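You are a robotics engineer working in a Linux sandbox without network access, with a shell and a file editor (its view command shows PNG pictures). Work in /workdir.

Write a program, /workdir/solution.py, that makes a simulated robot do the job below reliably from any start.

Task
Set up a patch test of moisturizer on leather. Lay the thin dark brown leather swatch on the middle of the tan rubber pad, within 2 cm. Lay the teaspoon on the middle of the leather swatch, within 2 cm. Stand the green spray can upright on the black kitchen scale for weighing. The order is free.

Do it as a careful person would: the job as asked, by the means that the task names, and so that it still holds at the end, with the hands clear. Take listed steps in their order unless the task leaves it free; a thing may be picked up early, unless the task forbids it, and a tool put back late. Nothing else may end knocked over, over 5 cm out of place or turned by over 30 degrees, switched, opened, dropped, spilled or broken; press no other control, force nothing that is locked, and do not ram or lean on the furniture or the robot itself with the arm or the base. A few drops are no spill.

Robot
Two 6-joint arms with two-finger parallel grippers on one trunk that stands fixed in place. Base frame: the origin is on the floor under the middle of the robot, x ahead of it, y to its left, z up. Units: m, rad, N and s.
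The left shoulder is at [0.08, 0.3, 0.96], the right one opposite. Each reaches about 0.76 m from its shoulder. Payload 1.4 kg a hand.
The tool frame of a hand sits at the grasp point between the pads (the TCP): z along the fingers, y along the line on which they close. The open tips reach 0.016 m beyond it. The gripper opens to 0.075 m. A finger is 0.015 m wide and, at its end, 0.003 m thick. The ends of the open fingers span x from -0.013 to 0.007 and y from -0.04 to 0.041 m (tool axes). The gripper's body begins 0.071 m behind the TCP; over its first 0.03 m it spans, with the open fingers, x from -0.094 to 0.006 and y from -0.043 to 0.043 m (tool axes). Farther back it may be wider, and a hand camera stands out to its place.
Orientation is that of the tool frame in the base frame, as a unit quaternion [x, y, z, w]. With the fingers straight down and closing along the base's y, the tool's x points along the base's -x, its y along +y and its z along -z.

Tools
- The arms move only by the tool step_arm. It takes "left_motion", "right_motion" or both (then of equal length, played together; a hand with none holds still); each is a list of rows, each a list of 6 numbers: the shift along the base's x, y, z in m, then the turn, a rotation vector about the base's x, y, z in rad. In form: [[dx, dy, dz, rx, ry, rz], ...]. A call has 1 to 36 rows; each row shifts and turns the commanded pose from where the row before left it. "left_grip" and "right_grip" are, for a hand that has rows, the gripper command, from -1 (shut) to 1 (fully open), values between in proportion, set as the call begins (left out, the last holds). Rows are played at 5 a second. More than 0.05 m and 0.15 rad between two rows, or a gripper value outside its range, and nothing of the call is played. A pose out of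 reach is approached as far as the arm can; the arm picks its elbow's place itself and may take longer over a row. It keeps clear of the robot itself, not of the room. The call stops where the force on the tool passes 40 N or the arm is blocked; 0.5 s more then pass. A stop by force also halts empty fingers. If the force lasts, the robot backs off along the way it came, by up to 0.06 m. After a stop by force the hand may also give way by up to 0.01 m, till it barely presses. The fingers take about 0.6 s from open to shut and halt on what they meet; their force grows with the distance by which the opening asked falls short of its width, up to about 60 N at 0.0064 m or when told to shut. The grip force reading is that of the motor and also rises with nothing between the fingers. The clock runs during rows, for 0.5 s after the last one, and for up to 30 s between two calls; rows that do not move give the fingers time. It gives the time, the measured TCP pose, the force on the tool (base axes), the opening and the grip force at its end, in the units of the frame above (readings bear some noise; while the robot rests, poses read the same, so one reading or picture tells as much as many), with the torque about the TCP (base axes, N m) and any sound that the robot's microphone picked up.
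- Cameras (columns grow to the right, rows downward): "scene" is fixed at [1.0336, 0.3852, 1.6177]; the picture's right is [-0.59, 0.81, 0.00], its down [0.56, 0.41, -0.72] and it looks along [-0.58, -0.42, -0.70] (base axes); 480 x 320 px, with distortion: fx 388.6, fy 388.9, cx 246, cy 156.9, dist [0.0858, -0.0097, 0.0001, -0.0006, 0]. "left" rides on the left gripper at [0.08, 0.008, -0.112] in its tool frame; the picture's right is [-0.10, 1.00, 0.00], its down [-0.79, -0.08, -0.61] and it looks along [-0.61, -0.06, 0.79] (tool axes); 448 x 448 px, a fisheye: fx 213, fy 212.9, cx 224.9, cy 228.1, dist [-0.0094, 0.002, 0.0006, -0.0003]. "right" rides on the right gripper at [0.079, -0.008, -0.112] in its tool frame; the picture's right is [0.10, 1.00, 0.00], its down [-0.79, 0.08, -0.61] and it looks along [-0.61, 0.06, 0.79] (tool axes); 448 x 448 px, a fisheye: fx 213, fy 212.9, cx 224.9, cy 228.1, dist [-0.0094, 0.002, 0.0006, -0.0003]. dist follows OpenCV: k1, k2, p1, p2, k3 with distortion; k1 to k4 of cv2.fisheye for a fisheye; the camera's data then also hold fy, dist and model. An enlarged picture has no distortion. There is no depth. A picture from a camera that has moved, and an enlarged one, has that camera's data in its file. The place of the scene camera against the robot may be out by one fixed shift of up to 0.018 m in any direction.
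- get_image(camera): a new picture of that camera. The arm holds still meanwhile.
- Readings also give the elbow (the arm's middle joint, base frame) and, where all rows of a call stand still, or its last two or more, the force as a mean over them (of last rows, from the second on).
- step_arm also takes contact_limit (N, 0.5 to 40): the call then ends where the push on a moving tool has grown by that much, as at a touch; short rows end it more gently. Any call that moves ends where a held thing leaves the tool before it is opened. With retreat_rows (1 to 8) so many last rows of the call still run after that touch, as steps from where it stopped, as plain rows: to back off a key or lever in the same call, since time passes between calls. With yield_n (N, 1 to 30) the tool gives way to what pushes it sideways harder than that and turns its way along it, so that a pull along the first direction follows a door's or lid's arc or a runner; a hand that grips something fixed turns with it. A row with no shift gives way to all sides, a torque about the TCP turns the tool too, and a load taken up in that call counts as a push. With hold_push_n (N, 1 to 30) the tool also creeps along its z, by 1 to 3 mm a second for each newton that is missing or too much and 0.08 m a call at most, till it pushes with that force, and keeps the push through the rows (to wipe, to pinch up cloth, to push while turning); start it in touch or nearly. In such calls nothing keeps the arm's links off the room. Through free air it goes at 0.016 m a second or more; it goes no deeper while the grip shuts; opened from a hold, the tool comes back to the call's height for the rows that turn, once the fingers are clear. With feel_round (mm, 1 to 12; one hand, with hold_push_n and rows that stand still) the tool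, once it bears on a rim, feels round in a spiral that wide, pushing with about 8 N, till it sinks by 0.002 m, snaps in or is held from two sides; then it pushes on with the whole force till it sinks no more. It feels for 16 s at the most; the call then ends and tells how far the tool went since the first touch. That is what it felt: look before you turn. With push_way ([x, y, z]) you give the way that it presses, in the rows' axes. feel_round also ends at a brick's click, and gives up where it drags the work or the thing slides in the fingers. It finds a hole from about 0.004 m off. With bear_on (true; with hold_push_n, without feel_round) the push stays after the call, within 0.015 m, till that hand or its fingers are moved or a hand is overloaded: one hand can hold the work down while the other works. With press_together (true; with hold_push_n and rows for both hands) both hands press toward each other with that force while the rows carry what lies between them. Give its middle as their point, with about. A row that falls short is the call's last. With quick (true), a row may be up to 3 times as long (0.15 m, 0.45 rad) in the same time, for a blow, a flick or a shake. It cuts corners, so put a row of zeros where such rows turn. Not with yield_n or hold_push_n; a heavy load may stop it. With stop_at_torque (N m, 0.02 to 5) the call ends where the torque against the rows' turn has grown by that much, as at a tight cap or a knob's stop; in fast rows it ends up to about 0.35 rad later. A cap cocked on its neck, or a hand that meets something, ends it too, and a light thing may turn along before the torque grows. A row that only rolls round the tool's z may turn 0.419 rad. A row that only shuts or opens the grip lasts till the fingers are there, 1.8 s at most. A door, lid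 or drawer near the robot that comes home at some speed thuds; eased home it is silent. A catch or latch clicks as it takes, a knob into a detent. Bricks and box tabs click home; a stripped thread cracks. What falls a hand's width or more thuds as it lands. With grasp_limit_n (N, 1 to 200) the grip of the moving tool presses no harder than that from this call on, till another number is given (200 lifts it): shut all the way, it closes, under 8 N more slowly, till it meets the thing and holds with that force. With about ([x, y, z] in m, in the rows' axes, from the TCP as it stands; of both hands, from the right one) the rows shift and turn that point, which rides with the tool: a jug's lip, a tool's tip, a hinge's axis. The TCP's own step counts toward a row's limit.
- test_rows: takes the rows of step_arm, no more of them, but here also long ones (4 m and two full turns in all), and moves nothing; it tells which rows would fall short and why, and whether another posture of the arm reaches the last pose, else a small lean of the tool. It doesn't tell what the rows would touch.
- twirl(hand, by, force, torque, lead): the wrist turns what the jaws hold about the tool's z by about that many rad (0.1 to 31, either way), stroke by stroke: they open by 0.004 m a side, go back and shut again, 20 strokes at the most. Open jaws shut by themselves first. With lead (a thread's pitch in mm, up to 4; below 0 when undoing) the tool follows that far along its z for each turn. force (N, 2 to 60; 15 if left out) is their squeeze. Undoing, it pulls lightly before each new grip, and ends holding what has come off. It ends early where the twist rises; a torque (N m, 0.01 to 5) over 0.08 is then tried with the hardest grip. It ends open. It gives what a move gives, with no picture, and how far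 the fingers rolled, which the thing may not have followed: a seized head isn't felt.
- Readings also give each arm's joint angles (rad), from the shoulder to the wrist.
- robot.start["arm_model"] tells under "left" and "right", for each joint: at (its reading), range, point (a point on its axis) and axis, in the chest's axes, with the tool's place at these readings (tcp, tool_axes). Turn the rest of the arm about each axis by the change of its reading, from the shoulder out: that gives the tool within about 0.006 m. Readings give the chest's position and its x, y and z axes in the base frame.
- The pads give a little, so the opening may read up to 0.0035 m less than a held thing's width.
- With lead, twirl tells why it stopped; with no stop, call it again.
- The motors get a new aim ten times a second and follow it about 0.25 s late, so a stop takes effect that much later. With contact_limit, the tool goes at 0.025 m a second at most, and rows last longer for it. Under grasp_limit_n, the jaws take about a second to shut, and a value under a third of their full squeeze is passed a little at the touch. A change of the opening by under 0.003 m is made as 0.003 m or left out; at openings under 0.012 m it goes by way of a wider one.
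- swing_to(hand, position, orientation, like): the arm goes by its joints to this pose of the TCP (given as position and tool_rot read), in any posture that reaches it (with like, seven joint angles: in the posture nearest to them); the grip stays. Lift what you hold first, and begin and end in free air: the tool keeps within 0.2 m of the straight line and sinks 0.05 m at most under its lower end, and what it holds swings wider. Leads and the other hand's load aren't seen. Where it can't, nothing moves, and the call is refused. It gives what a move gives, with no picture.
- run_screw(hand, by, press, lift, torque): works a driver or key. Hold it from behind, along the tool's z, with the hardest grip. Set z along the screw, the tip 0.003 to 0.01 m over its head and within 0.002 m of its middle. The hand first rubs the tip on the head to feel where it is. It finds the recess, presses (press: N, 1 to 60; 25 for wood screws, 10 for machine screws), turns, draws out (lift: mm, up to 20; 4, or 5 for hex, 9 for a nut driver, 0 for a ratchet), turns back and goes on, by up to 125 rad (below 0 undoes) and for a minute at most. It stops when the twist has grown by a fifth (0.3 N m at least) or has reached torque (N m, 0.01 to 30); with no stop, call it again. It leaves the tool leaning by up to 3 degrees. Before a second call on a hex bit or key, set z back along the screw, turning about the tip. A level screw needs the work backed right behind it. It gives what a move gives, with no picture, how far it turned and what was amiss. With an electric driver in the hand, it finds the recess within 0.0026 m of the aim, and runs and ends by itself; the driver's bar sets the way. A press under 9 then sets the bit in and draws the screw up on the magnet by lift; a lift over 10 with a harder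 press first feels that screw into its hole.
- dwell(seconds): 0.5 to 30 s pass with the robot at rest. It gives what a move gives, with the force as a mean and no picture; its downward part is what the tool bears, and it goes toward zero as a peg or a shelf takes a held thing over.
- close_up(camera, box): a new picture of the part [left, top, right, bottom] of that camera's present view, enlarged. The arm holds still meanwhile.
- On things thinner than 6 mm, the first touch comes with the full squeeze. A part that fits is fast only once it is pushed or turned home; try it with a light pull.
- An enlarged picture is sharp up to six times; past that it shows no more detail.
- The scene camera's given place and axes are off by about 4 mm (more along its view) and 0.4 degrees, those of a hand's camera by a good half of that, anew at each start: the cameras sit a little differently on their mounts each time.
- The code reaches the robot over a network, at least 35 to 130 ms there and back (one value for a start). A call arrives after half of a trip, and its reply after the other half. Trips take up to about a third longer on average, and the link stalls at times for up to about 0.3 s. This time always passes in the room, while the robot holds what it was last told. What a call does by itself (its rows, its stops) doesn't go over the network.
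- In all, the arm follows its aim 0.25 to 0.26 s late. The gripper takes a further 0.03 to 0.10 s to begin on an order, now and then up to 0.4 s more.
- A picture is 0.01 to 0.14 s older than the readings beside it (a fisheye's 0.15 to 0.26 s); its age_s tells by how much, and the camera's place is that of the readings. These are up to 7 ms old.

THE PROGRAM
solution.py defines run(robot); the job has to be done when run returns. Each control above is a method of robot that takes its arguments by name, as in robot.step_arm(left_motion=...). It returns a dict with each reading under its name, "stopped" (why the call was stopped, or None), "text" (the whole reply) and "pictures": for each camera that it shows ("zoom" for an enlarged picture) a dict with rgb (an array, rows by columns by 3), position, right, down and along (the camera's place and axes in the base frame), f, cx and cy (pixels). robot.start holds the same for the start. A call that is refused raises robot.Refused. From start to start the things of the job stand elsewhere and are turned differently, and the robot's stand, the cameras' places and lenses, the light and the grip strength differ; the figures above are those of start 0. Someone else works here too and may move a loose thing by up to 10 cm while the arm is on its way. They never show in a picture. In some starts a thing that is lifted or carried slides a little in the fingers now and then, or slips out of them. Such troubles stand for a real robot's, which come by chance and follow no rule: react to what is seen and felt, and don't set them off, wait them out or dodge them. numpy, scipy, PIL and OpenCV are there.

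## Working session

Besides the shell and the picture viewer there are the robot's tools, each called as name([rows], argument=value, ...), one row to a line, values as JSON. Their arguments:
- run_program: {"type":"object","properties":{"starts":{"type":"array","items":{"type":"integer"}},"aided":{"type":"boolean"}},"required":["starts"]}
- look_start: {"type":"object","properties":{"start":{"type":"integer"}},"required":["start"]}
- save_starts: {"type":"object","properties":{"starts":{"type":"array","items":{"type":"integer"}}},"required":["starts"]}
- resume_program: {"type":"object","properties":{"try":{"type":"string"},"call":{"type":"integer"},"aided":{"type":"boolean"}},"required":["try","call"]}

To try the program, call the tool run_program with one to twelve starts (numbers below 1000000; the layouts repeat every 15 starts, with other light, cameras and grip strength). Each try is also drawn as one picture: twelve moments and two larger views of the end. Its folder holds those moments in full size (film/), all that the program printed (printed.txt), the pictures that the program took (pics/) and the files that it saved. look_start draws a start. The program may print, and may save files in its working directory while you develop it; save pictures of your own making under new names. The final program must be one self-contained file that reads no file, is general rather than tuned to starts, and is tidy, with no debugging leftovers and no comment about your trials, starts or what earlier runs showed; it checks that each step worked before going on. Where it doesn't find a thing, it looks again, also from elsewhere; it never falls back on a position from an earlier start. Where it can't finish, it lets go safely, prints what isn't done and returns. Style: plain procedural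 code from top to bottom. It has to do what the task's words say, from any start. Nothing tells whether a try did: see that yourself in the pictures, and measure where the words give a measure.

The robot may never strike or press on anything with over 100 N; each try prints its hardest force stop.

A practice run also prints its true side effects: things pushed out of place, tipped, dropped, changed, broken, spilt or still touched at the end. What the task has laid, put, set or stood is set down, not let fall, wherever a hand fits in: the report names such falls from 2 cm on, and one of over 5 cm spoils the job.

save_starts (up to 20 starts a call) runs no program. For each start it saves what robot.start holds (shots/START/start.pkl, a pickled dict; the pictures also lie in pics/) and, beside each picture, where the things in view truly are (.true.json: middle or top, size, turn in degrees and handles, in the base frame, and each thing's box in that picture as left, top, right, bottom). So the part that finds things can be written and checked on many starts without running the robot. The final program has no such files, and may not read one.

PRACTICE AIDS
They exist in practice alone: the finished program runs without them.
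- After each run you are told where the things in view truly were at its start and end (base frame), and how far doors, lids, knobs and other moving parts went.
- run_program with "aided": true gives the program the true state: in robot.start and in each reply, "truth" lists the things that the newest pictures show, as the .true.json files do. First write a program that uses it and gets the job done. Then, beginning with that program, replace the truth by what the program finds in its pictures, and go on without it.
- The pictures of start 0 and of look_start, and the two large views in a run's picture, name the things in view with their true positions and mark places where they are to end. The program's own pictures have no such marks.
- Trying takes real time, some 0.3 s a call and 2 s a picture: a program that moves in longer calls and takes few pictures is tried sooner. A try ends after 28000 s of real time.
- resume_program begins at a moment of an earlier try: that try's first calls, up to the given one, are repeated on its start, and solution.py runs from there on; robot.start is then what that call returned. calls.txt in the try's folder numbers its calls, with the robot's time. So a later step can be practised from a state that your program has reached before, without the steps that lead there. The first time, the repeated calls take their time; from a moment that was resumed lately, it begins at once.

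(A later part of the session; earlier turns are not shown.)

run_program(starts=[9,4,8,12], aided=true)

```text
start 9: the program ran to its end; ended at 151 s after 165 calls; force stops 0; side effects: spray can aloe tipped; aloe moisturizer spray was let fall 5 cm into its place; picture: runs/020_start9/film.png
truly, at the start (base frame, m): dry leather swatch middle [0.51, -0.07, 1.01], turned -90.0 degrees; silicone swatch pad middle [0.512, 0.235, 0.92], turned -67.0 degrees; teaspoon middle [0.44, 0.449, 0.921], turned 0.0 degrees; aloe moisturizer spray middle [0.569, -0.302, 1.009], turned -76.0 degrees; kitchen scale pan top [0.73, 0.011, 0.932], turned 0.0 degrees; aloe spray collar middle [0.569, -0.302, 1.111], turned to 0.0 degrees (shut 0.0, open 35.0); aloe spray button middle [0.569, -0.302, 1.126], slid to -0.0 (shut 0.0, open 0.004); cotton bud pot middle [0.51, -0.07, 0.961], turned -90.0 degrees
truly, at the end (base frame, m): dry leather swatch middle [0.51, -0.07, 1.01], turned -90.0 degrees; silicone swatch pad middle [0.512, 0.235, 0.92], turned -67.0 degrees; teaspoon middle [0.44, 0.449, 0.921], turned 0.0 degrees; aloe moisturizer spray middle [0.642, -0.377, 0.94], turned -12.0 degrees; kitchen scale pan top [0.73, 0.011, 0.932], turned 0.0 degrees; cotton bud pot middle [0.51, -0.07, 0.961], turned -90.0 degrees; aloe spray collar middle [0.622, -0.476, 0.94], turned to 0.0 degrees (shut 0.0, open 35.0); aloe spray button middle [0.619, -0.491, 0.94], slid to -0.0 (shut 0.0, open 0.004)
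truly, parts that move: aloe spray collar turns from 0 (shut) to 35 (open) degrees: 0 at the start, 0 to 0 on the way, 0 at the end; aloe spray button slides from 0 (shut) to 4 (open) mm: -0 at the start, -0 to -0 on the way, -0 at the end; kitchen scale tare button slides from 0 (shut) to 2 (open) mm: -0 at the start, -0 to -0 on the way, -0 at the end
the can has slid down in the fingers
the can has slipped out of the right hand
the can has slipped out of the right hand
no way to take up the lying can
no way to take up the lying can
no way to take up the lying can
no way to take up the lying can
no way to take up the lying can
no way to take up the lying can
Not done: the can on the scale

start 4: the program ran to its end; ended at 192 s after 159 calls; force stops 0; side effects: none; picture: runs/020_start4/film.png
truly, at the start (base frame, m): dry leather swatch middle [0.46, -0.12, 1.01], turned -90.0 degrees; silicone swatch pad middle [0.429, 0.117, 0.92], turned -73.0 degrees; teaspoon middle [0.523, 0.321, 0.921], turned 0.0 degrees; aloe moisturizer spray middle [0.449, -0.313, 1.009], turned -124.0 degrees; kitchen scale pan top [0.68, -0.105, 0.932], turned 0.0 degrees; aloe spray collar middle [0.449, -0.313, 1.111], turned to 0.0 degrees (shut 0.0, open 35.0); aloe spray button middle [0.449, -0.313, 1.126], slid to -0.0 (shut 0.0, open 0.004); envelope middle [0.695, 0.335, 0.914], its own corners [[0.605, 0.43, 0.914], [0.687, 0.204, 0.917], [0.785, 0.24, 0.917], [0.703, 0.466, 0.914]], 100% lying open; cotton bud pot middle [0.46, -0.12, 0.961], turned -90.0 degrees
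truly, at the end (base frame, m): dry leather swatch middle [0.463, -0.115, 1.01], turned -84.0 degrees; silicone swatch pad middle [0.429, 0.117, 0.92], turned -73.0 degrees; teaspoon middle [0.523, 0.321, 0.921], turned 0.0 degrees; aloe moisturizer spray middle [0.68, -0.111, 1.027], turned -14.0 degrees; kitchen scale pan top [0.68, -0.105, 0.932], turned 0.0 degrees; cotton bud pot middle [0.458, -0.116, 0.961], turned -91.0 degrees; envelope middle [0.695, 0.335, 0.914], its own corners [[0.605, 0.43, 0.914], [0.687, 0.204, 0.917], [0.785, 0.24, 0.917], [0.703, 0.466, 0.914]], 100% lying open
truly, parts that move: aloe spray collar turns from 0 (shut) to 35 (open) degrees: 0 at the start, 0 to 0 on the way, 0 at the end; aloe spray button slides from 0 (shut) to 4 (open) mm: -0 at the start, -0 to -0 on the way, -0 at the end; kitchen scale tare button slides from 0 (shut) to 2 (open) mm: -0 at the start, -0 to -0 on the way, -0 at the end
the can has slipped out of the right hand
no way to take up the lying can
no clear way for the right arm

start 8: the program ran to its end; ended at 137 s after 128 calls; force stops 0; side effects: none; picture: runs/020_start8/film.png
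truly, at the start (base frame, m): dry leather swatch middle [0.61, -0.17, 1.01], turned -90.0 degrees; silicone swatch pad middle [0.558, 0.035, 0.92], turned 111.0 degrees; teaspoon middle [0.609, 0.298, 0.921], turned 0.0 degrees; aloe moisturizer spray middle [0.57, -0.382, 1.009], turned 98.0 degrees; kitchen scale pan top [0.83, -0.163, 0.932], turned 0.0 degrees; cotton bud pot middle [0.61, -0.17, 0.961], turned -90.0 degrees; aloe spray collar middle [0.57, -0.382, 1.111], turned to 0.0 degrees (shut 0.0, open 35.0); aloe spray button middle [0.57, -0.382, 1.126], slid to -0.0 (shut 0.0, open 0.004); envelope middle [0.845, 0.285, 0.914], its own corners [[0.755, 0.38, 0.914], [0.837, 0.154, 0.917], [0.935, 0.19, 0.917], [0.853, 0.416, 0.914]], 100% lying open
truly, at the end (base frame, m): dry leather swatch middle [0.61, -0.17, 1.01], turned -90.0 degrees; silicone swatch pad middle [0.558, 0.035, 0.92], turned 111.0 degrees; teaspoon middle [0.609, 0.298, 0.921], turned 0.0 degrees; aloe moisturizer spray middle [0.792, -0.204, 1.027], turned 105.0 degrees; kitchen scale pan top [0.83, -0.163, 0.932], turned 0.0 degrees; cotton bud pot middle [0.61, -0.17, 0.961], turned -90.0 degrees
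truly, parts that move: aloe spray collar turns from 0 (shut) to 35 (open) degrees: 0 at the start, 0 to 0 on the way, 0 at the end; aloe spray button slides from 0 (shut) to 4 (open) mm: -0 at the start, -0 to -0 on the way, -0 at the end; kitchen scale tare button slides from 0 (shut) to 2 (open) mm: -0 at the start, -0 to -0 on the way, -0 at the end
the can has slipped out of the right hand

start 12: the program ran to its end; ended at 207 s after 188 calls; force stops 0; side effects: none; picture: runs/020_start12/film.png
truly, at the start (base frame, m): dry leather swatch middle [0.61, -0.07, 1.01], turned -90.0 degrees; silicone swatch pad middle [0.54, 0.207, 0.92], turned 152.0 degrees; teaspoon middle [0.588, 0.42, 0.921], turned 0.0 degrees; aloe moisturizer spray middle [0.646, -0.329, 1.009], turned 152.0 degrees; kitchen scale pan top [0.761, -0.032, 0.932], turned 0.0 degrees; cotton bud pot middle [0.61, -0.07, 0.961], turned -90.0 degrees; aloe spray collar middle [0.646, -0.329, 1.111], turned to 0.0 degrees (shut 0.0, open 35.0); aloe spray button middle [0.646, -0.329, 1.126], slid to -0.0 (shut 0.0, open 0.004); kitchen scale middle [0.761, -0.05, 0.923], turned 0.0 degrees
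truly, at the end (base frame, m): dry leather swatch middle [0.661, -0.076, 0.984], turned -81.0 degrees; silicone swatch pad middle [0.54, 0.207, 0.92], turned 152.0 degrees; teaspoon middle [0.588, 0.42, 0.921], turned 0.0 degrees; aloe moisturizer spray middle [0.738, -0.043, 1.027], turned -142.0 degrees; kitchen scale pan top [0.761, -0.032, 0.932], turned 0.0 degrees; cotton bud pot middle [0.597, -0.071, 0.962], turned -90.0 degrees
truly, parts that move: aloe spray collar turns from 0 (shut) to 35 (open) degrees: 0 at the start, 0 to 0 on the way, 0 at the end; aloe spray button slides from 0 (shut) to 4 (open) mm: -0 at the start, -0 to -0 on the way, -0 at the end; kitchen scale tare button slides from 0 (shut) to 2 (open) mm: -0 at the start, -0 to -0 on the way, -0 at the end
the can has slipped out of the right hand
no clear way for the right arm
no clear way for the right arm
no clear way for the right arm
no clear way for the right arm
no clear way for the right arm
```

```bash
cd /workdir && ls && wc -l parts/* && cat dev/build.sh && ls runs | tail -20
```

```text
dev
parts
pics
runs
shots
solution.py
start0
  124 parts/10_head.py
  229 parts/20_vision.py
  235 parts/30_arm.py
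  284 parts/40_plan.py
  282 parts/50_find.py
  270 parts/60_steps.py
 1424 total
#!/bin/bash
# build.sh [final | 'dict(...)']
cd /workdir; cat parts/*.py > solution.py
if [ "$1" != final ]; then echo "_CFG=${1:-dict()}" >> solution.py; cat dev/tail.py >> solution.py; fi
python3 -m py_compile solution.py; rm -rf __pycache__
017_start4
017_start8
017_start9
018_start13
018_start16
018_start55
018_start56
018_start57
018_start58
018_start59
018_start60
018_start61
018_start62
018_start63
018_start8
019_start61
020_start12
020_start4
020_start8
020_start9
```

```bash
cd /workdir && cat parts/10_head.py parts/20_vision.py
```

```text
"""Patch test: leather swatch onto the pad, spray can onto the scale, teaspoon onto the swatch.

The scene camera finds the things by colour and outline. The hand camera measures each one again
from close by, in the frame of the arm's own readings, before it is gripped or laid on.
A pose is a pair (position, rotation matrix). Lengths are in m, angles in rad.
"""
import itertools

import cv2
import numpy as np
from scipy.spatial import ConvexHull
from scipy.spatial.transform import Rotation

DEG = np.pi / 180
UP = np.array([0.0, 0.0, 1.0])

# Heights of the surfaces that things rest on.
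TABLE = 0.914
PAD_TOP = TABLE + 0.012
SCALE_TOP = TABLE + 0.018
POT_TOP = TABLE + 0.095
CAN_RADIUS = 0.026


# ---------------------------------------------------------------- geometry

def turn(vector):
    """The rotation matrix of a rotation vector, or of each in a list."""
    vector = np.asarray(vector, float)
    return cv2.Rodrigues(vector)[0] if vector.ndim == 1 else Rotation.from_rotvec(vector).as_matrix()


def turn_between(a, b):
    return Rotation.from_matrix(b @ a.T).as_rotvec()


def heading(vector):
    return np.arctan2(vector[1], vector[0])


def level(angle):
    return np.array([np.cos(angle), np.sin(angle), 0.0])


def apart(a, b):
    """Distance between two points as seen from above."""
    return float(np.hypot(a[0] - b[0], a[1] - b[1]))


def at_height(point, z):
    return np.array([point[0], point[1], z])


def join(a, b):
    """Pose b, given in the frame of pose a, in the frame that a is given in."""
    return a[0] + a[1] @ b[0], a[1] @ b[1]


def inverse(a):
    return -a[1].T @ a[0], a[1].T


def moved(pose, shift):
    return pose[0] + shift, pose[1]


def backed(pose, back, up=0.0):
    """A tool pose drawn back along its fingers, and raised."""
    return moved(pose, up * UP - back * pose[1][:, 2])


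def pointing(yaw, pitch, roll=0.0):
    """Tool axes with the fingers toward yaw, dipped by pitch; at roll 0 they close level."""
    return turn(yaw * UP) @ turn([0, np.pi / 2 + pitch, 0]) @ turn(roll * UP)


def lying(can):
    return can[1][2, 2] < 0.7


def lying_can(middle, yaw):
    """The pose of a can that lies with its middle over this point of the ground and its top toward yaw."""
    return middle + CAN_RADIUS * UP - 0.1 * level(yaw), pointing(yaw, 0)


def slab(length, width, corner, layers):
    """Points on a box with rounded corners; layers are (height, inset)."""
    points = []
    for (z, inset), k, a in itertools.product(layers, range(4), (0, 30, 60, 90)):
        middle = np.sign(level((90 * k + 45) * DEG)) * [length / 2 - corner, width / 2 - corner, 0]
        points.append(middle + (corner - inset) * level((90 * k + a) * DEG) + z * UP)
    return np.array(points)


def spoon_rim():
    """The rim of the teaspoon, in order round it; its bowl is at +x."""
    side = [(-0.069, 0.0035, 0.002), (-0.064, 0.0046, 0.002), (-0.046, 0.0042, 0.002), (-0.026, 0.0035, 0.005),
            (-0.002, 0.0027, 0.010), (0.017, 0.0022, 0.013), (0.023, 0.003, 0.012)]
    side += [(0.0465 - 0.0235 * np.cos(a), 0.0145 * np.sin(a), 0.010) for a in np.arange(25, 180, 15) * DEG]
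    return np.vstack([side, (np.array(side) * [1, -1, 1])[::-1]])


# Each thing's points, about the middle of its underside.
SHAPE = {
    "pad": slab(0.15, 0.2, 0.006, [(0.002, 0), (0.009, 0), (0.012, 0.003)]),
    "scale": slab(0.17, 0.22, 0.02, [(0.004, 0.002), (0.016, 0), (0.018, 0.001)]),
    "swatch": np.array([(x, s * y, z) for x, y in [(-0.074, 0.0595), (0.059, 0.060), (0.074, 0.045)]
                        for s in (1, -1) for z in (0, 0.002)]),
    "can": np.array([r * level(a) + z * UP for a in np.arange(0, 360, 15) * DEG for z, r in
                     [(0.001, 0.024), (0.006, 0.026), (0.125, 0.026), (0.145, 0.0245), (0.17, 0.0215),
                      (0.204, 0.0165), (0.221, 0.0145)]]),
    "spoon": spoon_rim(),
}

# Tones against the table top, each with its spread: log brightness, log red/green, log green/blue.
# A second tone is that of a side in the shade, or of a glossy surface where it mirrors the light.
TONE = {
    "table": [((0.0, 0.0, 0.0), (0.5, 0.07, 0.07))],
    "pad": [((-0.44, 0.26, 0.19), (0.35, 0.07, 0.07))],
    "swatch": [((-1.05, 0.35, 0.29), (0.30, 0.11, 0.12))],
    "can": [((-0.15, -0.07, 0.09), (0.45, 0.045, 0.06)), ((-0.45, -0.04, 0.16), (0.4, 0.04, 0.06))],
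    "scale": [((-1.40, 0.03, 0.03), (0.45, 0.08, 0.16)), ((-0.70, 0.02, -0.17), (0.25, 0.06, 0.07))],
}


# ---------------------------------------------------------------- pictures

def project(view, points):
    """Pixels (column, row) at which a picture shows points of the base frame."""
    d = (np.asarray(points, float) - view["position"]) @ np.array([view["right"], view["down"], view["along"]]).T
    side = np.maximum(np.hypot(d[..., 0], d[..., 1]), 1e-9)
    if view.get("model") == "fisheye":
        r = np.arctan2(side, d[..., 2])
    else:
        r = np.minimum(side / np.maximum(d[..., 2], 1e-6), 20.0 if view.get("model") is None else 2.0)
    k = view.get("dist", (0, 0))
    r = r * (1 + k[0] * r ** 2 + k[1] * r ** 4) / side
    return np.stack([view["cx"] + view["f"] * r * d[..., 0],
                     view["cy"] + view.get("fy", view["f"]) * r * d[..., 1]], -1)


def in_picture(view, pixels):
    rows, columns = view["rgb"].shape[:2]
    inside = (pixels > 2).all(-1) & (pixels < [columns - 3, rows - 3]).all(-1)
    if view.get("model") == "fisheye":
        inside &= np.hypot(pixels[..., 0] - view["cx"], pixels[..., 1] - view["cy"]) < 1.03 * view["f"]
    return inside


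def sample(image, pixels):
    return cv2.remap(image, pixels.astype(np.float32), None, cv2.INTER_LINEAR, borderMode=cv2.BORDER_REPLICATE)


def grid(z, step):
    """Points that cover the work area at one height."""
    x, y = np.meshgrid(np.arange(0.15, 1.05, step), np.arange(-0.7, 0.7, step), indexing="ij")
    return np.dstack([x, y, np.full_like(x, z)])


def develop(picture, white=None):
    """A picture with its tones, measured against the table top's (white)."""
    light = np.log(cv2.GaussianBlur(picture["rgb"].astype(np.float32), (0, 0), 0.8) + 6)
    tone = np.dstack([light[..., 1], light[..., 0] - light[..., 1], light[..., 1] - light[..., 2]])
    if white is None:
        pixels = project(picture, grid(TABLE, 0.005)[56:140, 50:230])
        pixels = np.unique((pixels[in_picture(picture, pixels)] // 2 * 2).astype(int), axis=0)
        pixels = pixels[picture["rgb"][pixels[:, 1], pixels[:, 0]].max(-1) < 245]
        seen = tone[pixels[:, 1], pixels[:, 0]] if len(pixels) > 200 else tone.reshape(-1, 3)
        seen = seen[seen[:, 0] >= np.percentile(seen[:, 0], 40)]
        white = np.median(seen[seen[:, 1] <= np.percentile(seen[:, 1], 20) + 0.12], axis=0)
    tone = tone - white
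    tone[..., 1:] *= np.clip((255 - picture["rgb"].max(-1, keepdims=True)) / 12, 0, 1)
    return dict(picture, white=white, tone=tone)


def likeness(view, kind):
    """For each pixel, from 0 to 1, how much it looks like a part of that thing."""
    if kind == "spoon":
        grey = view["rgb"][..., 1]
        ground = cv2.medianBlur(np.ascontiguousarray(grey), 15).astype(np.float32)
        return 1 - np.exp(-(np.log((grey + np.float32(6)) / (ground + 6)) / 0.2) ** 2)
    return np.max([np.exp(-0.5 * (((view["tone"] - mean) / spread) ** 2).sum(-1))
                   for mean, spread in np.float32(TONE[kind])], 0)


def outline(view, kind, pose, count=120):
    """Points along a thing's outline in a picture, and the outward directions there."""
    points = SHAPE[kind] @ pose[1].T + pose[0]
    rays = points - view["position"]
    rays /= np.linalg.norm(rays, axis=1, keepdims=True)
    order = np.arange(len(points))
    if kind != "spoon":
        frame = np.linalg.svd(rays.mean(0)[None])[2]
        flat = rays @ frame[1:].T / np.maximum(np.abs(rays @ frame[0]), 0.05)[:, None]
        order = ConvexHull(flat, qhull_options="QJ").vertices
    order = np.append(order, order[0])
    way = np.append(0, np.cumsum(np.linalg.norm(np.diff(rays[order], axis=0), axis=1)))
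    stops = np.linspace(0, way[-1], count, endpoint=False)
    rim = np.stack([np.interp(stops, way, points[order, k]) for k in range(3)], 1)
    pixels = project(view, rim)
    tangent = np.roll(pixels, -1, 0) - np.roll(pixels, 1, 0)
    outward = tangent[:, ::-1] * [1, -1] / (np.linalg.norm(tangent, axis=1, keepdims=True) + 1e-9)
    return rim, outward * np.sign(np.sum(outward * (pixels - pixels.mean(0))))


def edge_strength(view, kind, like, pixels, outward, span):
    """From 0 to 1: how well the picture shows that thing's border at these pixels."""
    step = sample(view["tone"], pixels - span * outward) - sample(view["tone"], pixels + span * outward)
    step = np.linalg.norm(step * np.float32([1, 3, 3]), axis=-1)
    if kind == "spoon":
        beyond = sample(view["tone"], pixels + (span + 2) * outward) - sample(view["tone"], pixels + (3 * span + 2) * outward)
        weight = 1 / (1 + np.abs(beyond[..., 0]) / 0.25)
    else:
        inner, outer = (sample(like, pixels + s * (span + 1.5) * outward) for s in (-1, 1))
        weight = (0.15 + 0.85 * np.sqrt(inner)) * (1 - 0.6 * outer)
    return step / (step + 0.15) * weight * in_picture(view, pixels)


def stands_out(view, pose):
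    """From 0 to 1: how well a spoon at this pose differs, all along it, from an even ground on both its sides."""
    side, x = SHAPE["spoon"][:len(SHAPE["spoon"]) // 2], np.linspace(-0.066, 0.066, 72)[:, None]
    half, z = (np.interp(x, side[:, 0], side[:, k]) for k in (1, 2))
    margin = max(0.0015, 1.2 * np.linalg.norm(pose[0] - view["position"]) / view["f"]) + np.linspace(0, 0.002, 4)
    inside, *sides = (
        (sample(view["tone"], project(view, np.dstack(np.broadcast_arrays(x, y, z)) @ pose[1].T + pose[0]))
         * [1, 3, 3]).reshape(24, -1, 3) for y in (half * np.linspace(-0.85, 0.85, 9), half + margin, -half - margin))
    grounds = np.median(sides, axis=2, keepdims=True)
    contrast = np.percentile(np.linalg.norm(inside - grounds, axis=-1).min(0), 30, axis=1)
    unrest = (1.2 * np.linalg.norm(sides - grounds, axis=-1).mean(2).max(0)
              + 0.2 * np.linalg.norm(grounds[0] - grounds[1], axis=-1)[:, 0])
    clear = np.clip(contrast / (0.03 + unrest) - 0.5, 0, 1)
    return np.sqrt(clear[:16].mean() * clear[16:].mean())


def fit_together(view, things, pivot, spread):
    """Lay the outlines of things on a picture, by one shift and one turn about a pivot, each within its spread.

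    Gives that move as a pose, and for each thing the share of its outline that lies on clear edges.
    """
    spread, like = np.array(spread, float), {kind: likeness(view, kind) for kind in things}

    def change(x):
        axes = turn(x[3:] * spread[3:])
        return pivot + x[:3] * spread[:3] - axes @ pivot, axes

    def shown(rim, xs):
        points = (rim - pivot) @ turn(xs[:, 3:] * spread[3:]).transpose(0, 2, 1)
        return project(view, points + (pivot + xs[:, :3] * spread[:3])[:, None])

    def edges(kind, x, reach):
        """Along an outline: how far off the nearest edge is, how clear it is, and how x moves the outline."""
        rim, outward = outline(view, kind, join(change(x), things[kind]))
        pixels = shown((rim - change(x)[0]) @ change(x)[1], x + np.vstack([np.zeros(6), 0.01 * np.eye(6)]))
        steps = np.linspace(-reach, reach, 41)
        strength = edge_strength(view, kind, like[kind], pixels[0][:, None] + steps[:, None] * outward[:, None],
                                 outward[:, None], 1.0)
        crest = np.maximum(strength - 0.85 * strength.max(1, keepdims=True), 0)
        crest *= np.abs(steps - steps[strength.argmax(1), None]) < 2
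        return (crest @ steps / (crest.sum(1) + 1e-9), np.minimum(strength.max(1) / 0.3, 1) ** 2,
                np.sum((pixels[1:] - pixels[0]) * outward, -1).T / 0.01, in_picture(view, pixels[0]))

    trials = np.random.default_rng(0).normal(size=(6000, 6))
    scores = -0.003 * (trials ** 2).sum(1)
    for kind, pose in things.items():
        rim, outward = outline(view, kind, pose, int(80 / len(things) ** 0.5))
        scores += edge_strength(view, kind, like[kind], shown(rim, trials), outward, 2.5).mean(1)
    slack = [[max(1.2, 0.0015 * len(things) ** 0.5 * view["f"] / np.linalg.norm(pose[0] - view["position"]))]
             for pose in things.values()]
    best = (-1.0, np.zeros(6), np.zeros(len(things)))
    for x in trials[np.argsort(-scores)[:6]]:
        for reach in (4, 4, 3, 3, 2, 2) if list(things) == ["spoon"] else (12, 9, 6, 4, 3, 3):
            miss, clear, slope, inside = map(np.concatenate, zip(*(edges(kind, x, reach) for kind in things)))
            step = np.zeros(6)
            for _ in range(4):
                weight = 0.2 * clear / (1 + ((miss - slope @ step) / (0.5 + reach / 4)) ** 2)
                step = np.linalg.solve(slope.T * weight @ slope + np.eye(6), slope.T @ (weight * miss) - x)
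            x = x + step
        on_edge = clear.reshape(len(things), -1) * (np.abs(miss - slope @ step).reshape(len(things), -1) < slack)
        shares = on_edge.mean(1) / np.maximum(inside.reshape(len(things), -1).mean(1), 0.75)
        shares *= [stands_out(view, join(change(x), pose)) if kind == "spoon" else 1 for kind, pose in things.items()]
        if shares.sum() - 0.004 * x @ x > best[0] and np.abs(x).max() < 5:
            best = (shares.sum() - 0.004 * x @ x, x, shares)
    return change(best[1]), dict(zip(things, map(float, best[2])))


def fit(view, kind, guess, spread):
    """A thing's pose in a picture, near a guess, and the share of its outline that is seen."""
    change, shares = fit_together(view, {kind: guess}, guess[0], spread)
    return join(change, guess), shares[kind]


def from_above(view, image, places):
    pixels = project(view, places)
    return sample(image, pixels) * in_picture(view, pixels)


def table_edge(view):
    """The x of the table's near edge: the farthest line along y across which the brightness steps."""
    places = grid(TABLE, 0.005)[:70, 70:220]
    light, seen = from_above(view, view["tone"][..., 0], places), in_picture(view, project(view, places))
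    steps = np.sort(np.abs(light[2:] - light[:-2]) * (seen[2:] & seen[:-2]), axis=1)[:, -70]
    return places[np.flatnonzero(steps >= min(0.3 * steps.max(), 0.12))[-1], 0, 0]


def footprint_scores(view, kind, places, step):
    """For each place and a number of yaws: how well a lying thing and the ground round it match the picture."""
    like, points = likeness(view, kind), SHAPE[kind]
    if kind == "spoon":
        ground = np.max([likeness(view, k) for k in ("table", "pad", "swatch", "scale")], 0) * (1 - like)
    else:
        ground = likeness(view, "table") if kind == "scale" else 1 - like
    if kind == "can":
        foot, axes = lying_can(np.zeros(3), 0)
        points = points @ axes.T + foot
    like, ground = (from_above(view, image, places + 0.7 * points[:, 2].max() * UP) for image in (like, ground))
    parts = [points[points[:, 0] * s > 0.02 * s] for s in (1, -1)] if kind == "spoon" else [points]
    yaws = np.arange(0, 360, 5) * DEG if kind == "spoon" else np.arange(0, 180, 10) * DEG
    size, scores = int((np.linalg.norm(points[:, :2], axis=1).max() + 0.03) / step), []
    for yaw in yaws:
        bodies = np.zeros((len(parts), 2 * size + 1, 2 * size + 1), np.uint8)
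        for body, part in zip(bodies, parts):
            corners = ((part @ turn(yaw * UP).T)[:, 1::-1] / step + size) * 16
            cv2.fillConvexPoly(body, cv2.convexHull(corners.astype(np.int32)), 1, shift=4)
        away = cv2.distanceTransform(1 - bodies.max(0), cv2.DIST_L2, 3) * step
        ring = (away > 0.006) & (away < 0.025)
        filled = [cv2.filter2D(like, -1, np.float32(body / body.sum())) for body in bodies]
        scores.append(np.prod(filled, 0) * cv2.filter2D(ground, -1, np.float32(ring / ring.sum())) ** 2)
    return np.array(scores), yaws


def column_scores(view, places):
    """For each place: how well an upright can there matches the picture."""
    like = likeness(view, "can")
    across = np.cross(places - view["position"], UP)
    across /= np.linalg.norm(across, axis=-1, keepdims=True) + 1e-9
    inside, left, right = (np.mean([from_above(view, like, places + z * UP + side * across)
                                    for z in np.arange(-0.01, 0.235, 0.02)], 0) for side in (0, 0.038, -0.038))
    beyond = np.mean([from_above(view, like, places + z * UP) for z in (-0.08, -0.06, 0.27, 0.29)], 0)
    return (inside - (left + right) / 2 - 0.3 * beyond)[None], [0.0]


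def candidates(view, kind, z, edge, count, upright=False):
    """The likeliest poses of a thing that rests at height z, with their scores, from a whole picture."""
    step = 0.0025 if kind == "spoon" else 0.005
    places = grid(z, step)
    scores, yaws = column_scores(view, places) if upright else footprint_scores(view, kind, places, step)
    best, found = scores.max(0) * (places[..., 0] > edge + 0.01), []
    for _ in range(count):
        i, j = np.unravel_index(best.argmax(), best.shape)
        place, yaw = places[i, j], yaws[scores[:, i, j].argmax()]
        found.append((float(best[i, j]), lying_can(place, yaw) if kind == "can" and not upright else (place, turn(yaw * UP))))
        best[np.linalg.norm(places - place, axis=-1) < 0.07] = -1
    return found
```

```bash
cd /workdir && cat parts/30_arm.py
```

```text
# ---------------------------------------------------------------- the arms

BASE = {"left": np.array([0.06, 0.3, 0.96]), "right": np.array([0.06, -0.3, 0.96])}
SHOULDER, UPPER_ARM, FOREARM, WRIST, ELBOW_BEND = 0.02, 0.264, 0.2522, 0.0738, 0.2395
WRIST_TO_TCP = np.array([0.044, 0.0, 0.167])
LOWEST = np.array([-2.5, -1.5, ELBOW_BEND + 0.1, -1.535, -1.535, -2.05])
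HIGHEST = np.array([2.5, 2.05, 3.05, 1.535, 1.535, 2.05])
OPEN = 0.075
TIP = 0.016
WIDTH = {"swatch": (0.0006, 0.005), "can": (0.048, 0.056), "spoon": (0.0008, 0.012)}  # the opening on each, well held

# Balls (x, y, z, radius) that cover the gripper's body and the camera on its stalk, in tool axes.
HAND_BALLS = [(x, y, -0.085, 0.022) for x in (-0.012, -0.044, -0.076) for y in (-0.026, 0, 0.026)] + [
    (-0.044, 0, -0.13, 0.035), (-0.044, 0, -0.167, 0.035), (0.005, 0, -0.118, 0.01), (0.03, 0, -0.118, 0.01),
    (0.055, 0, -0.118, 0.01), (0.083, 0, -0.117, 0.018)]

reading = {}  # the robot's latest readings
bias = {}  # for each hand: the shift and the turn from its pose as read to its pose as seen
world = {}  # the pose at which each thing was last seen
table = {}  # where its near edge is
load = {}  # for a hand that holds a thing: its kind and its pose in tool axes


class Setback(Exception):
    """A step did not go as planned, and has to be begun again."""


def tool(hand):
    shift, twist = bias[hand]
    return (np.array(reading[hand + "_position"]) + shift,
            twist @ Rotation.from_quat(reading[hand + "_tool_rot"]).as_matrix())


def gap(hand):
    return reading[hand + "_finger_gap"]


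def hangs_by_neck(hand):
    return hand in load and load[hand][0] == "can" and gap(hand) < WIDTH["can"][0]


def joints(hand, pose):
    """The six joint angles for a tool pose; None where it is too far away."""
    axes = bias[hand][1].T @ pose[1]
    wrist = pose[0] - bias[hand][0] - axes @ WRIST_TO_TCP - BASE[hand]
    swing = heading(wrist)
    flat = turn(-swing * UP) @ axes
    pitch = np.arctan2(-flat[2, 2], flat[0, 2])
    out = np.hypot(wrist[0], wrist[1]) - SHOULDER - WRIST * np.cos(pitch)
    up = wrist[2] + WRIST * np.sin(pitch)
    cosine = (out ** 2 + up ** 2 - UPPER_ARM ** 2 - FOREARM ** 2) / (2 * UPPER_ARM * FOREARM)
    if abs(cosine) > 1:
        return None
    fold = np.arccos(cosine)
    lean = np.arctan2(out, up) - np.arctan2(FOREARM * np.sin(fold), UPPER_ARM + FOREARM * cosine)
    return np.array([swing, lean, fold + ELBOW_BEND, np.pi / 2 + pitch - lean - fold - ELBOW_BEND,
                     np.arcsin(np.clip(flat[1, 2], -1, 1)), np.arctan2(flat[1, 0], flat[1, 1])])


def posture(hand, q):
    """The tool pose for joint angles, and balls (x, y, z, radius) that cover the arm up to the wrist."""
    swing = turn(q[0] * UP)
    shoulder = BASE[hand] + bias[hand][0] + swing @ [SHOULDER, 0, 0]
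    elbow = shoulder + swing @ turn([0, q[1], 0]) @ UP * UPPER_ARM
    knuckle = elbow + swing @ turn([0, q[1] + q[2] - ELBOW_BEND, 0]) @ UP * FOREARM
    link = swing @ turn([0, q[1] + q[2] + q[3], 0])
    wrist = knuckle + link @ UP * WRIST
    axes = link @ turn([-q[4], 0, 0]) @ turn(q[5] * UP)
    points = [*np.linspace(shoulder, elbow, 5)[2:], *np.linspace(elbow, knuckle, 6)[1:], wrist - 0.06 * link[:, 0]]
    return (wrist + axes @ WRIST_TO_TCP, bias[hand][1] @ axes), np.c_[points, np.full(len(points), 0.04)]


def arm_balls(hand, q, opening, held=None):
    """Balls that cover an arm, its hand and what it holds."""
    pose, arm = posture(hand, q)
    balls = HAND_BALLS + [(x, side * (opening / 2 + y), z, radius) for side in (1, -1) for x, y, z, radius in
                          [(-0.002, 0, 0.011, 0.006), (-0.006, 0.002, -0.012, 0.009),
                           (-0.012, 0.006, -0.035, 0.013), (-0.022, 0.008, -0.056, 0.016)]]
    if held:
        cover = {"can": [(0, 0, z, CAN_RADIUS) for z in (0.026, 0.07, 0.115, 0.16, 0.2)],
                 "swatch": [(x, y, 0, 0.004) for x in np.linspace(-0.07, 0.07, 7) for y in np.linspace(-0.056, 0.056, 6)],
                 "spoon": [(x, 0, 0.012, 0.012) for x in (-0.06, -0.03, 0.03, 0.06)]}[held[0]]
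        balls = balls + [(*(held[1][0] + held[1][1] @ ball[:3]), ball[3]) for ball in cover]
    balls = np.array(balls)
    return np.vstack([arm, np.c_[balls[:, :3] @ pose[1].T + pose[0], balls[:, 3]]])


def obstacles(hand, without=()):
    """Upright blocks to keep clear of. Rows: x, y, yaw, half length, half width, rounding, bottom, top."""
    wall = min([-0.62] + [pose[0][1] - 0.1 for pose in world.values()])
    blocks = [(0, wall - 1, 0, 3, 1, 0, 0, 3), (-0.05, 0, 0, 0, 0, 0.06, 0, 3), (-1.25, 0, 0, 1, 3, 0, 0, 3)]
    if "table" not in without:
        blocks.append((0, 0, 0, 3, 3, 0, 0, TABLE))
    sizes = {"pad": (0.075, 0.1, 0, 0.012), "scale": (0.085, 0.11, 0, 0.018), "swatch": (0.074, 0.06, 0, 0.003),
             "spoon": (0.06, 0, 0.015, 0.014), "pot": (0, 0, 0.037, 0.095), "can": (0, 0, CAN_RADIUS, 0.225)}
    for kind, (place, axes) in world.items():
        if kind in without:
            continue
        if kind == "can" and lying((place, axes)):
            blocks.append((*(place + 0.11 * axes[:, 2])[:2], heading(axes[:, 2]), 0.09, 0, CAN_RADIUS, 0, place[2] + CAN_RADIUS))
        else:
            blocks.append((*place[:2], heading(axes[:, 0]), *sizes[kind][:3], place[2], place[2] + sizes[kind][3]))
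    other = "left" if hand == "right" else "right"
    blocks += [(x, y, 0, 0, 0, r, z - r, z + r) for x, y, z, r in arm_balls(other, present_joints(other), OPEN)]
    return np.array(blocks, float)


def present_joints(hand):
    q = reading[hand + "_joint angles"]
    found = joints(hand, tool(hand))
    return found if found is not None else np.array([heading(tool(hand)[0] - BASE[hand]), q[1], q[3], q[4], 0, 0])


def clearance(balls, blocks):
    dx, dy = balls[:, 0, None] - blocks[:, 0], balls[:, 1, None] - blocks[:, 1]
    cos, sin = np.cos(blocks[:, 2]), np.sin(blocks[:, 2])
    aside = np.hypot(np.maximum(np.abs(dx * cos + dy * sin) - blocks[:, 3], 0),
                     np.maximum(np.abs(dy * cos - dx * sin) - blocks[:, 4], 0)) - blocks[:, 5]
    over = np.maximum(blocks[:, 6] - balls[:, 2, None], balls[:, 2, None] - blocks[:, 7])
    distance = np.hypot(np.maximum(aside, 0), np.maximum(over, 0)) + np.minimum(np.maximum(aside, over), 0)
    return float((distance - balls[:, 3, None]).min())


def slack(q):
    """How much farther the arm could stretch."""
    return (UPPER_ARM + FOREARM) * (1 - np.cos((q[2] - ELBOW_BEND) / 2))


def room(hand, poses, blocks, opening, held=None):
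    """The least room at these tool poses, to obstacles and to the arm's limits; below 0 where one fails."""
    angles = [joints(hand, pose) for pose in poses]
    if any(q is None for q in angles):
        return -1.0
    spare = min(min(0.15 * np.minimum(q - LOWEST, HIGHEST - q).min(), 4 * slack(q)) for q in angles)
    return spare if spare < 0 else min(spare, *(clearance(arm_balls(hand, q, opening, held), blocks) for q in angles))


def play(robot, hand, poses, opening=None, still=1, **options):
    """Lead the tool through poses, as far as it can reach them."""
    poses = [tool(hand)] + list(poses)
    rows = [[*map(float, b[0] - a[0]), *map(float, turn_between(a[1], b[1]))] for a, b in zip(poses, poses[1:])]
    rows += [[0.0] * 6] * still
    if opening is not None:
        options[hand + "_grip"] = float(2 * opening / OPEN - 1)
    for first in range(0, len(rows), 36):
        before = gap(hand)
        reading.update(robot.step_arm(**{hand + "_motion": rows[first:first + 36]}, **options))
        if hand in load and gap(hand) < WIDTH[load[hand][0]][0] / 2:
            kind, in_hand = load.pop(hand)
            world[kind] = join(tool(hand), in_hand)
            raise Setback(f"the {kind} has slipped out of the {hand} hand")
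        if hangs_by_neck(hand) and gap(hand) < before - 0.002:
            raise Setback("the can has slid down in the fingers")
        if reading["stopped"]:
            raise Setback(f"the {hand} arm was stopped: {reading['stopped']}")
        if "out of reach" in reading["text"]:
            return


def straight(start, end, step):
    twist = turn_between(start[1], end[1])
    count = int(max(np.linalg.norm(end[0] - start[0]) / step, np.linalg.norm(twist) / min(5 * step, 0.12))) + 1
    return [(start[0] + (end[0] - start[0]) * t, turn(twist * t) @ start[1]) for t in np.arange(1, count + 1) / count]


def move(robot, hand, pose, step=0.015, within=0.003, opening=None):
    """Go straight to a pose, and make up for what the soft joints fall short."""
    for _ in range(3):
        play(robot, hand, straight(tool(hand), pose, step), opening)
        if np.linalg.norm(tool(hand)[0] - pose[0]) < within:
            return
    if np.linalg.norm(tool(hand)[0] - pose[0]) > 0.015 + within:
        raise Setback(f"the {hand} arm does not get where it should")


def way(*stops):
    """Joint angles from each stop to the next."""
    return np.vstack([np.linspace(a, b, int(np.abs(b - a).max() / 0.04) + 2)[1:] for a, b in zip(stops, stops[1:])])


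def route(hand, goal, opening):
    """Joint angles along a short, low way to the goal that keeps clear of everything known."""
    start, held = present_joints(hand), load.get(hand)
    blocks = obstacles(hand, held[:1] if held else ())
    ends = [clearance(arm_balls(hand, q, opening, held), blocks) for q in (start, goal)]

    def shortfall(path):
        """How far the way comes nearer to things than it should; at its ends it may be as near as they are."""
        steps = np.arange(len(path))
        wanted = np.minimum(0.035, np.minimum(ends[0] + 0.002 * steps, ends[1] + 0.002 * steps[::-1]) - 0.004)
        return max(need - clearance(arm_balls(hand, q, opening, held), blocks) for q, need in zip(path, wanted))

    def cost(path):
        return len(path) + (200 * max(posture(hand, q)[0][0][2] for q in path[::3]) if held else 0)

    def allowed(q):
        return np.clip(q, LOWEST + [0.05, 0.05, 0.4, 0.05, 0.05, 0.05], HIGHEST - 0.05)

    drawn_back = [np.array([0, -a, b, a - b + c, 0, 0]) for a, b, c in [
        (0, 0, 0), (0.08, 0.05, 0), (0.2, 0, 0), (0.2, 0.25, 0), (0.3, 0.4, 0), (0.5, 0.3, 0), (0.6, 0.8, 0),
        (0.9, 0.8, 0), (0.4, 0, -0.4)]]
    rng = np.random.default_rng(0)
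    detours = [way(start, allowed(start + a), allowed(goal + b), goal) for a, b in itertools.product(drawn_back, repeat=2)]
    detours += [way(start, allowed((start + goal) / 2 + rng.normal(size=6) * [0.3, 0.4, 0.4, 0.4, 0.2, 0]), goal)
                for _ in range(60)]
    best = (shortfall(way(start, goal)), way(start, goal))
    for path in sorted(detours, key=cost) if best[0] > 0 else []:
        best = min(best, (shortfall(path), path), key=lambda pair: pair[0])
        if best[0] <= 0:
            break
    if best[0] > max(0.0, min(*ends, 0.035) - 0.008):
        raise Setback(f"no clear way for the {hand} arm")
    return best[1]


def travel(robot, hand, pose, opening=None, within=0.006):
    """Go to a pose through free air."""
    goal, step = joints(hand, pose), 0.02 if hand in load else 0.04
    if goal is None:
        raise Setback(f"out of the {hand} arm's reach")
    for _ in range(3):
        poses = [tool(hand)]
        path = [posture(hand, q)[0] for q in route(hand, goal, max(gap(hand), opening or 0))]
        for here, ahead in zip(path, path[1:] + [None]):
            if (ahead is None or np.linalg.norm(ahead[0] - poses[-1][0]) > step
                    or np.linalg.norm(turn_between(poses[-1][1], ahead[1])) > 0.11):
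                poses += straight(poses[-1], here, step)
        play(robot, hand, poses[1:], opening)
        short = np.linalg.norm(tool(hand)[0] - pose[0])
        if short < within:
            return
        if short < 0.04:
            return move(robot, hand, pose, within=within)
    raise Setback(f"the {hand} arm does not get where it should")
```

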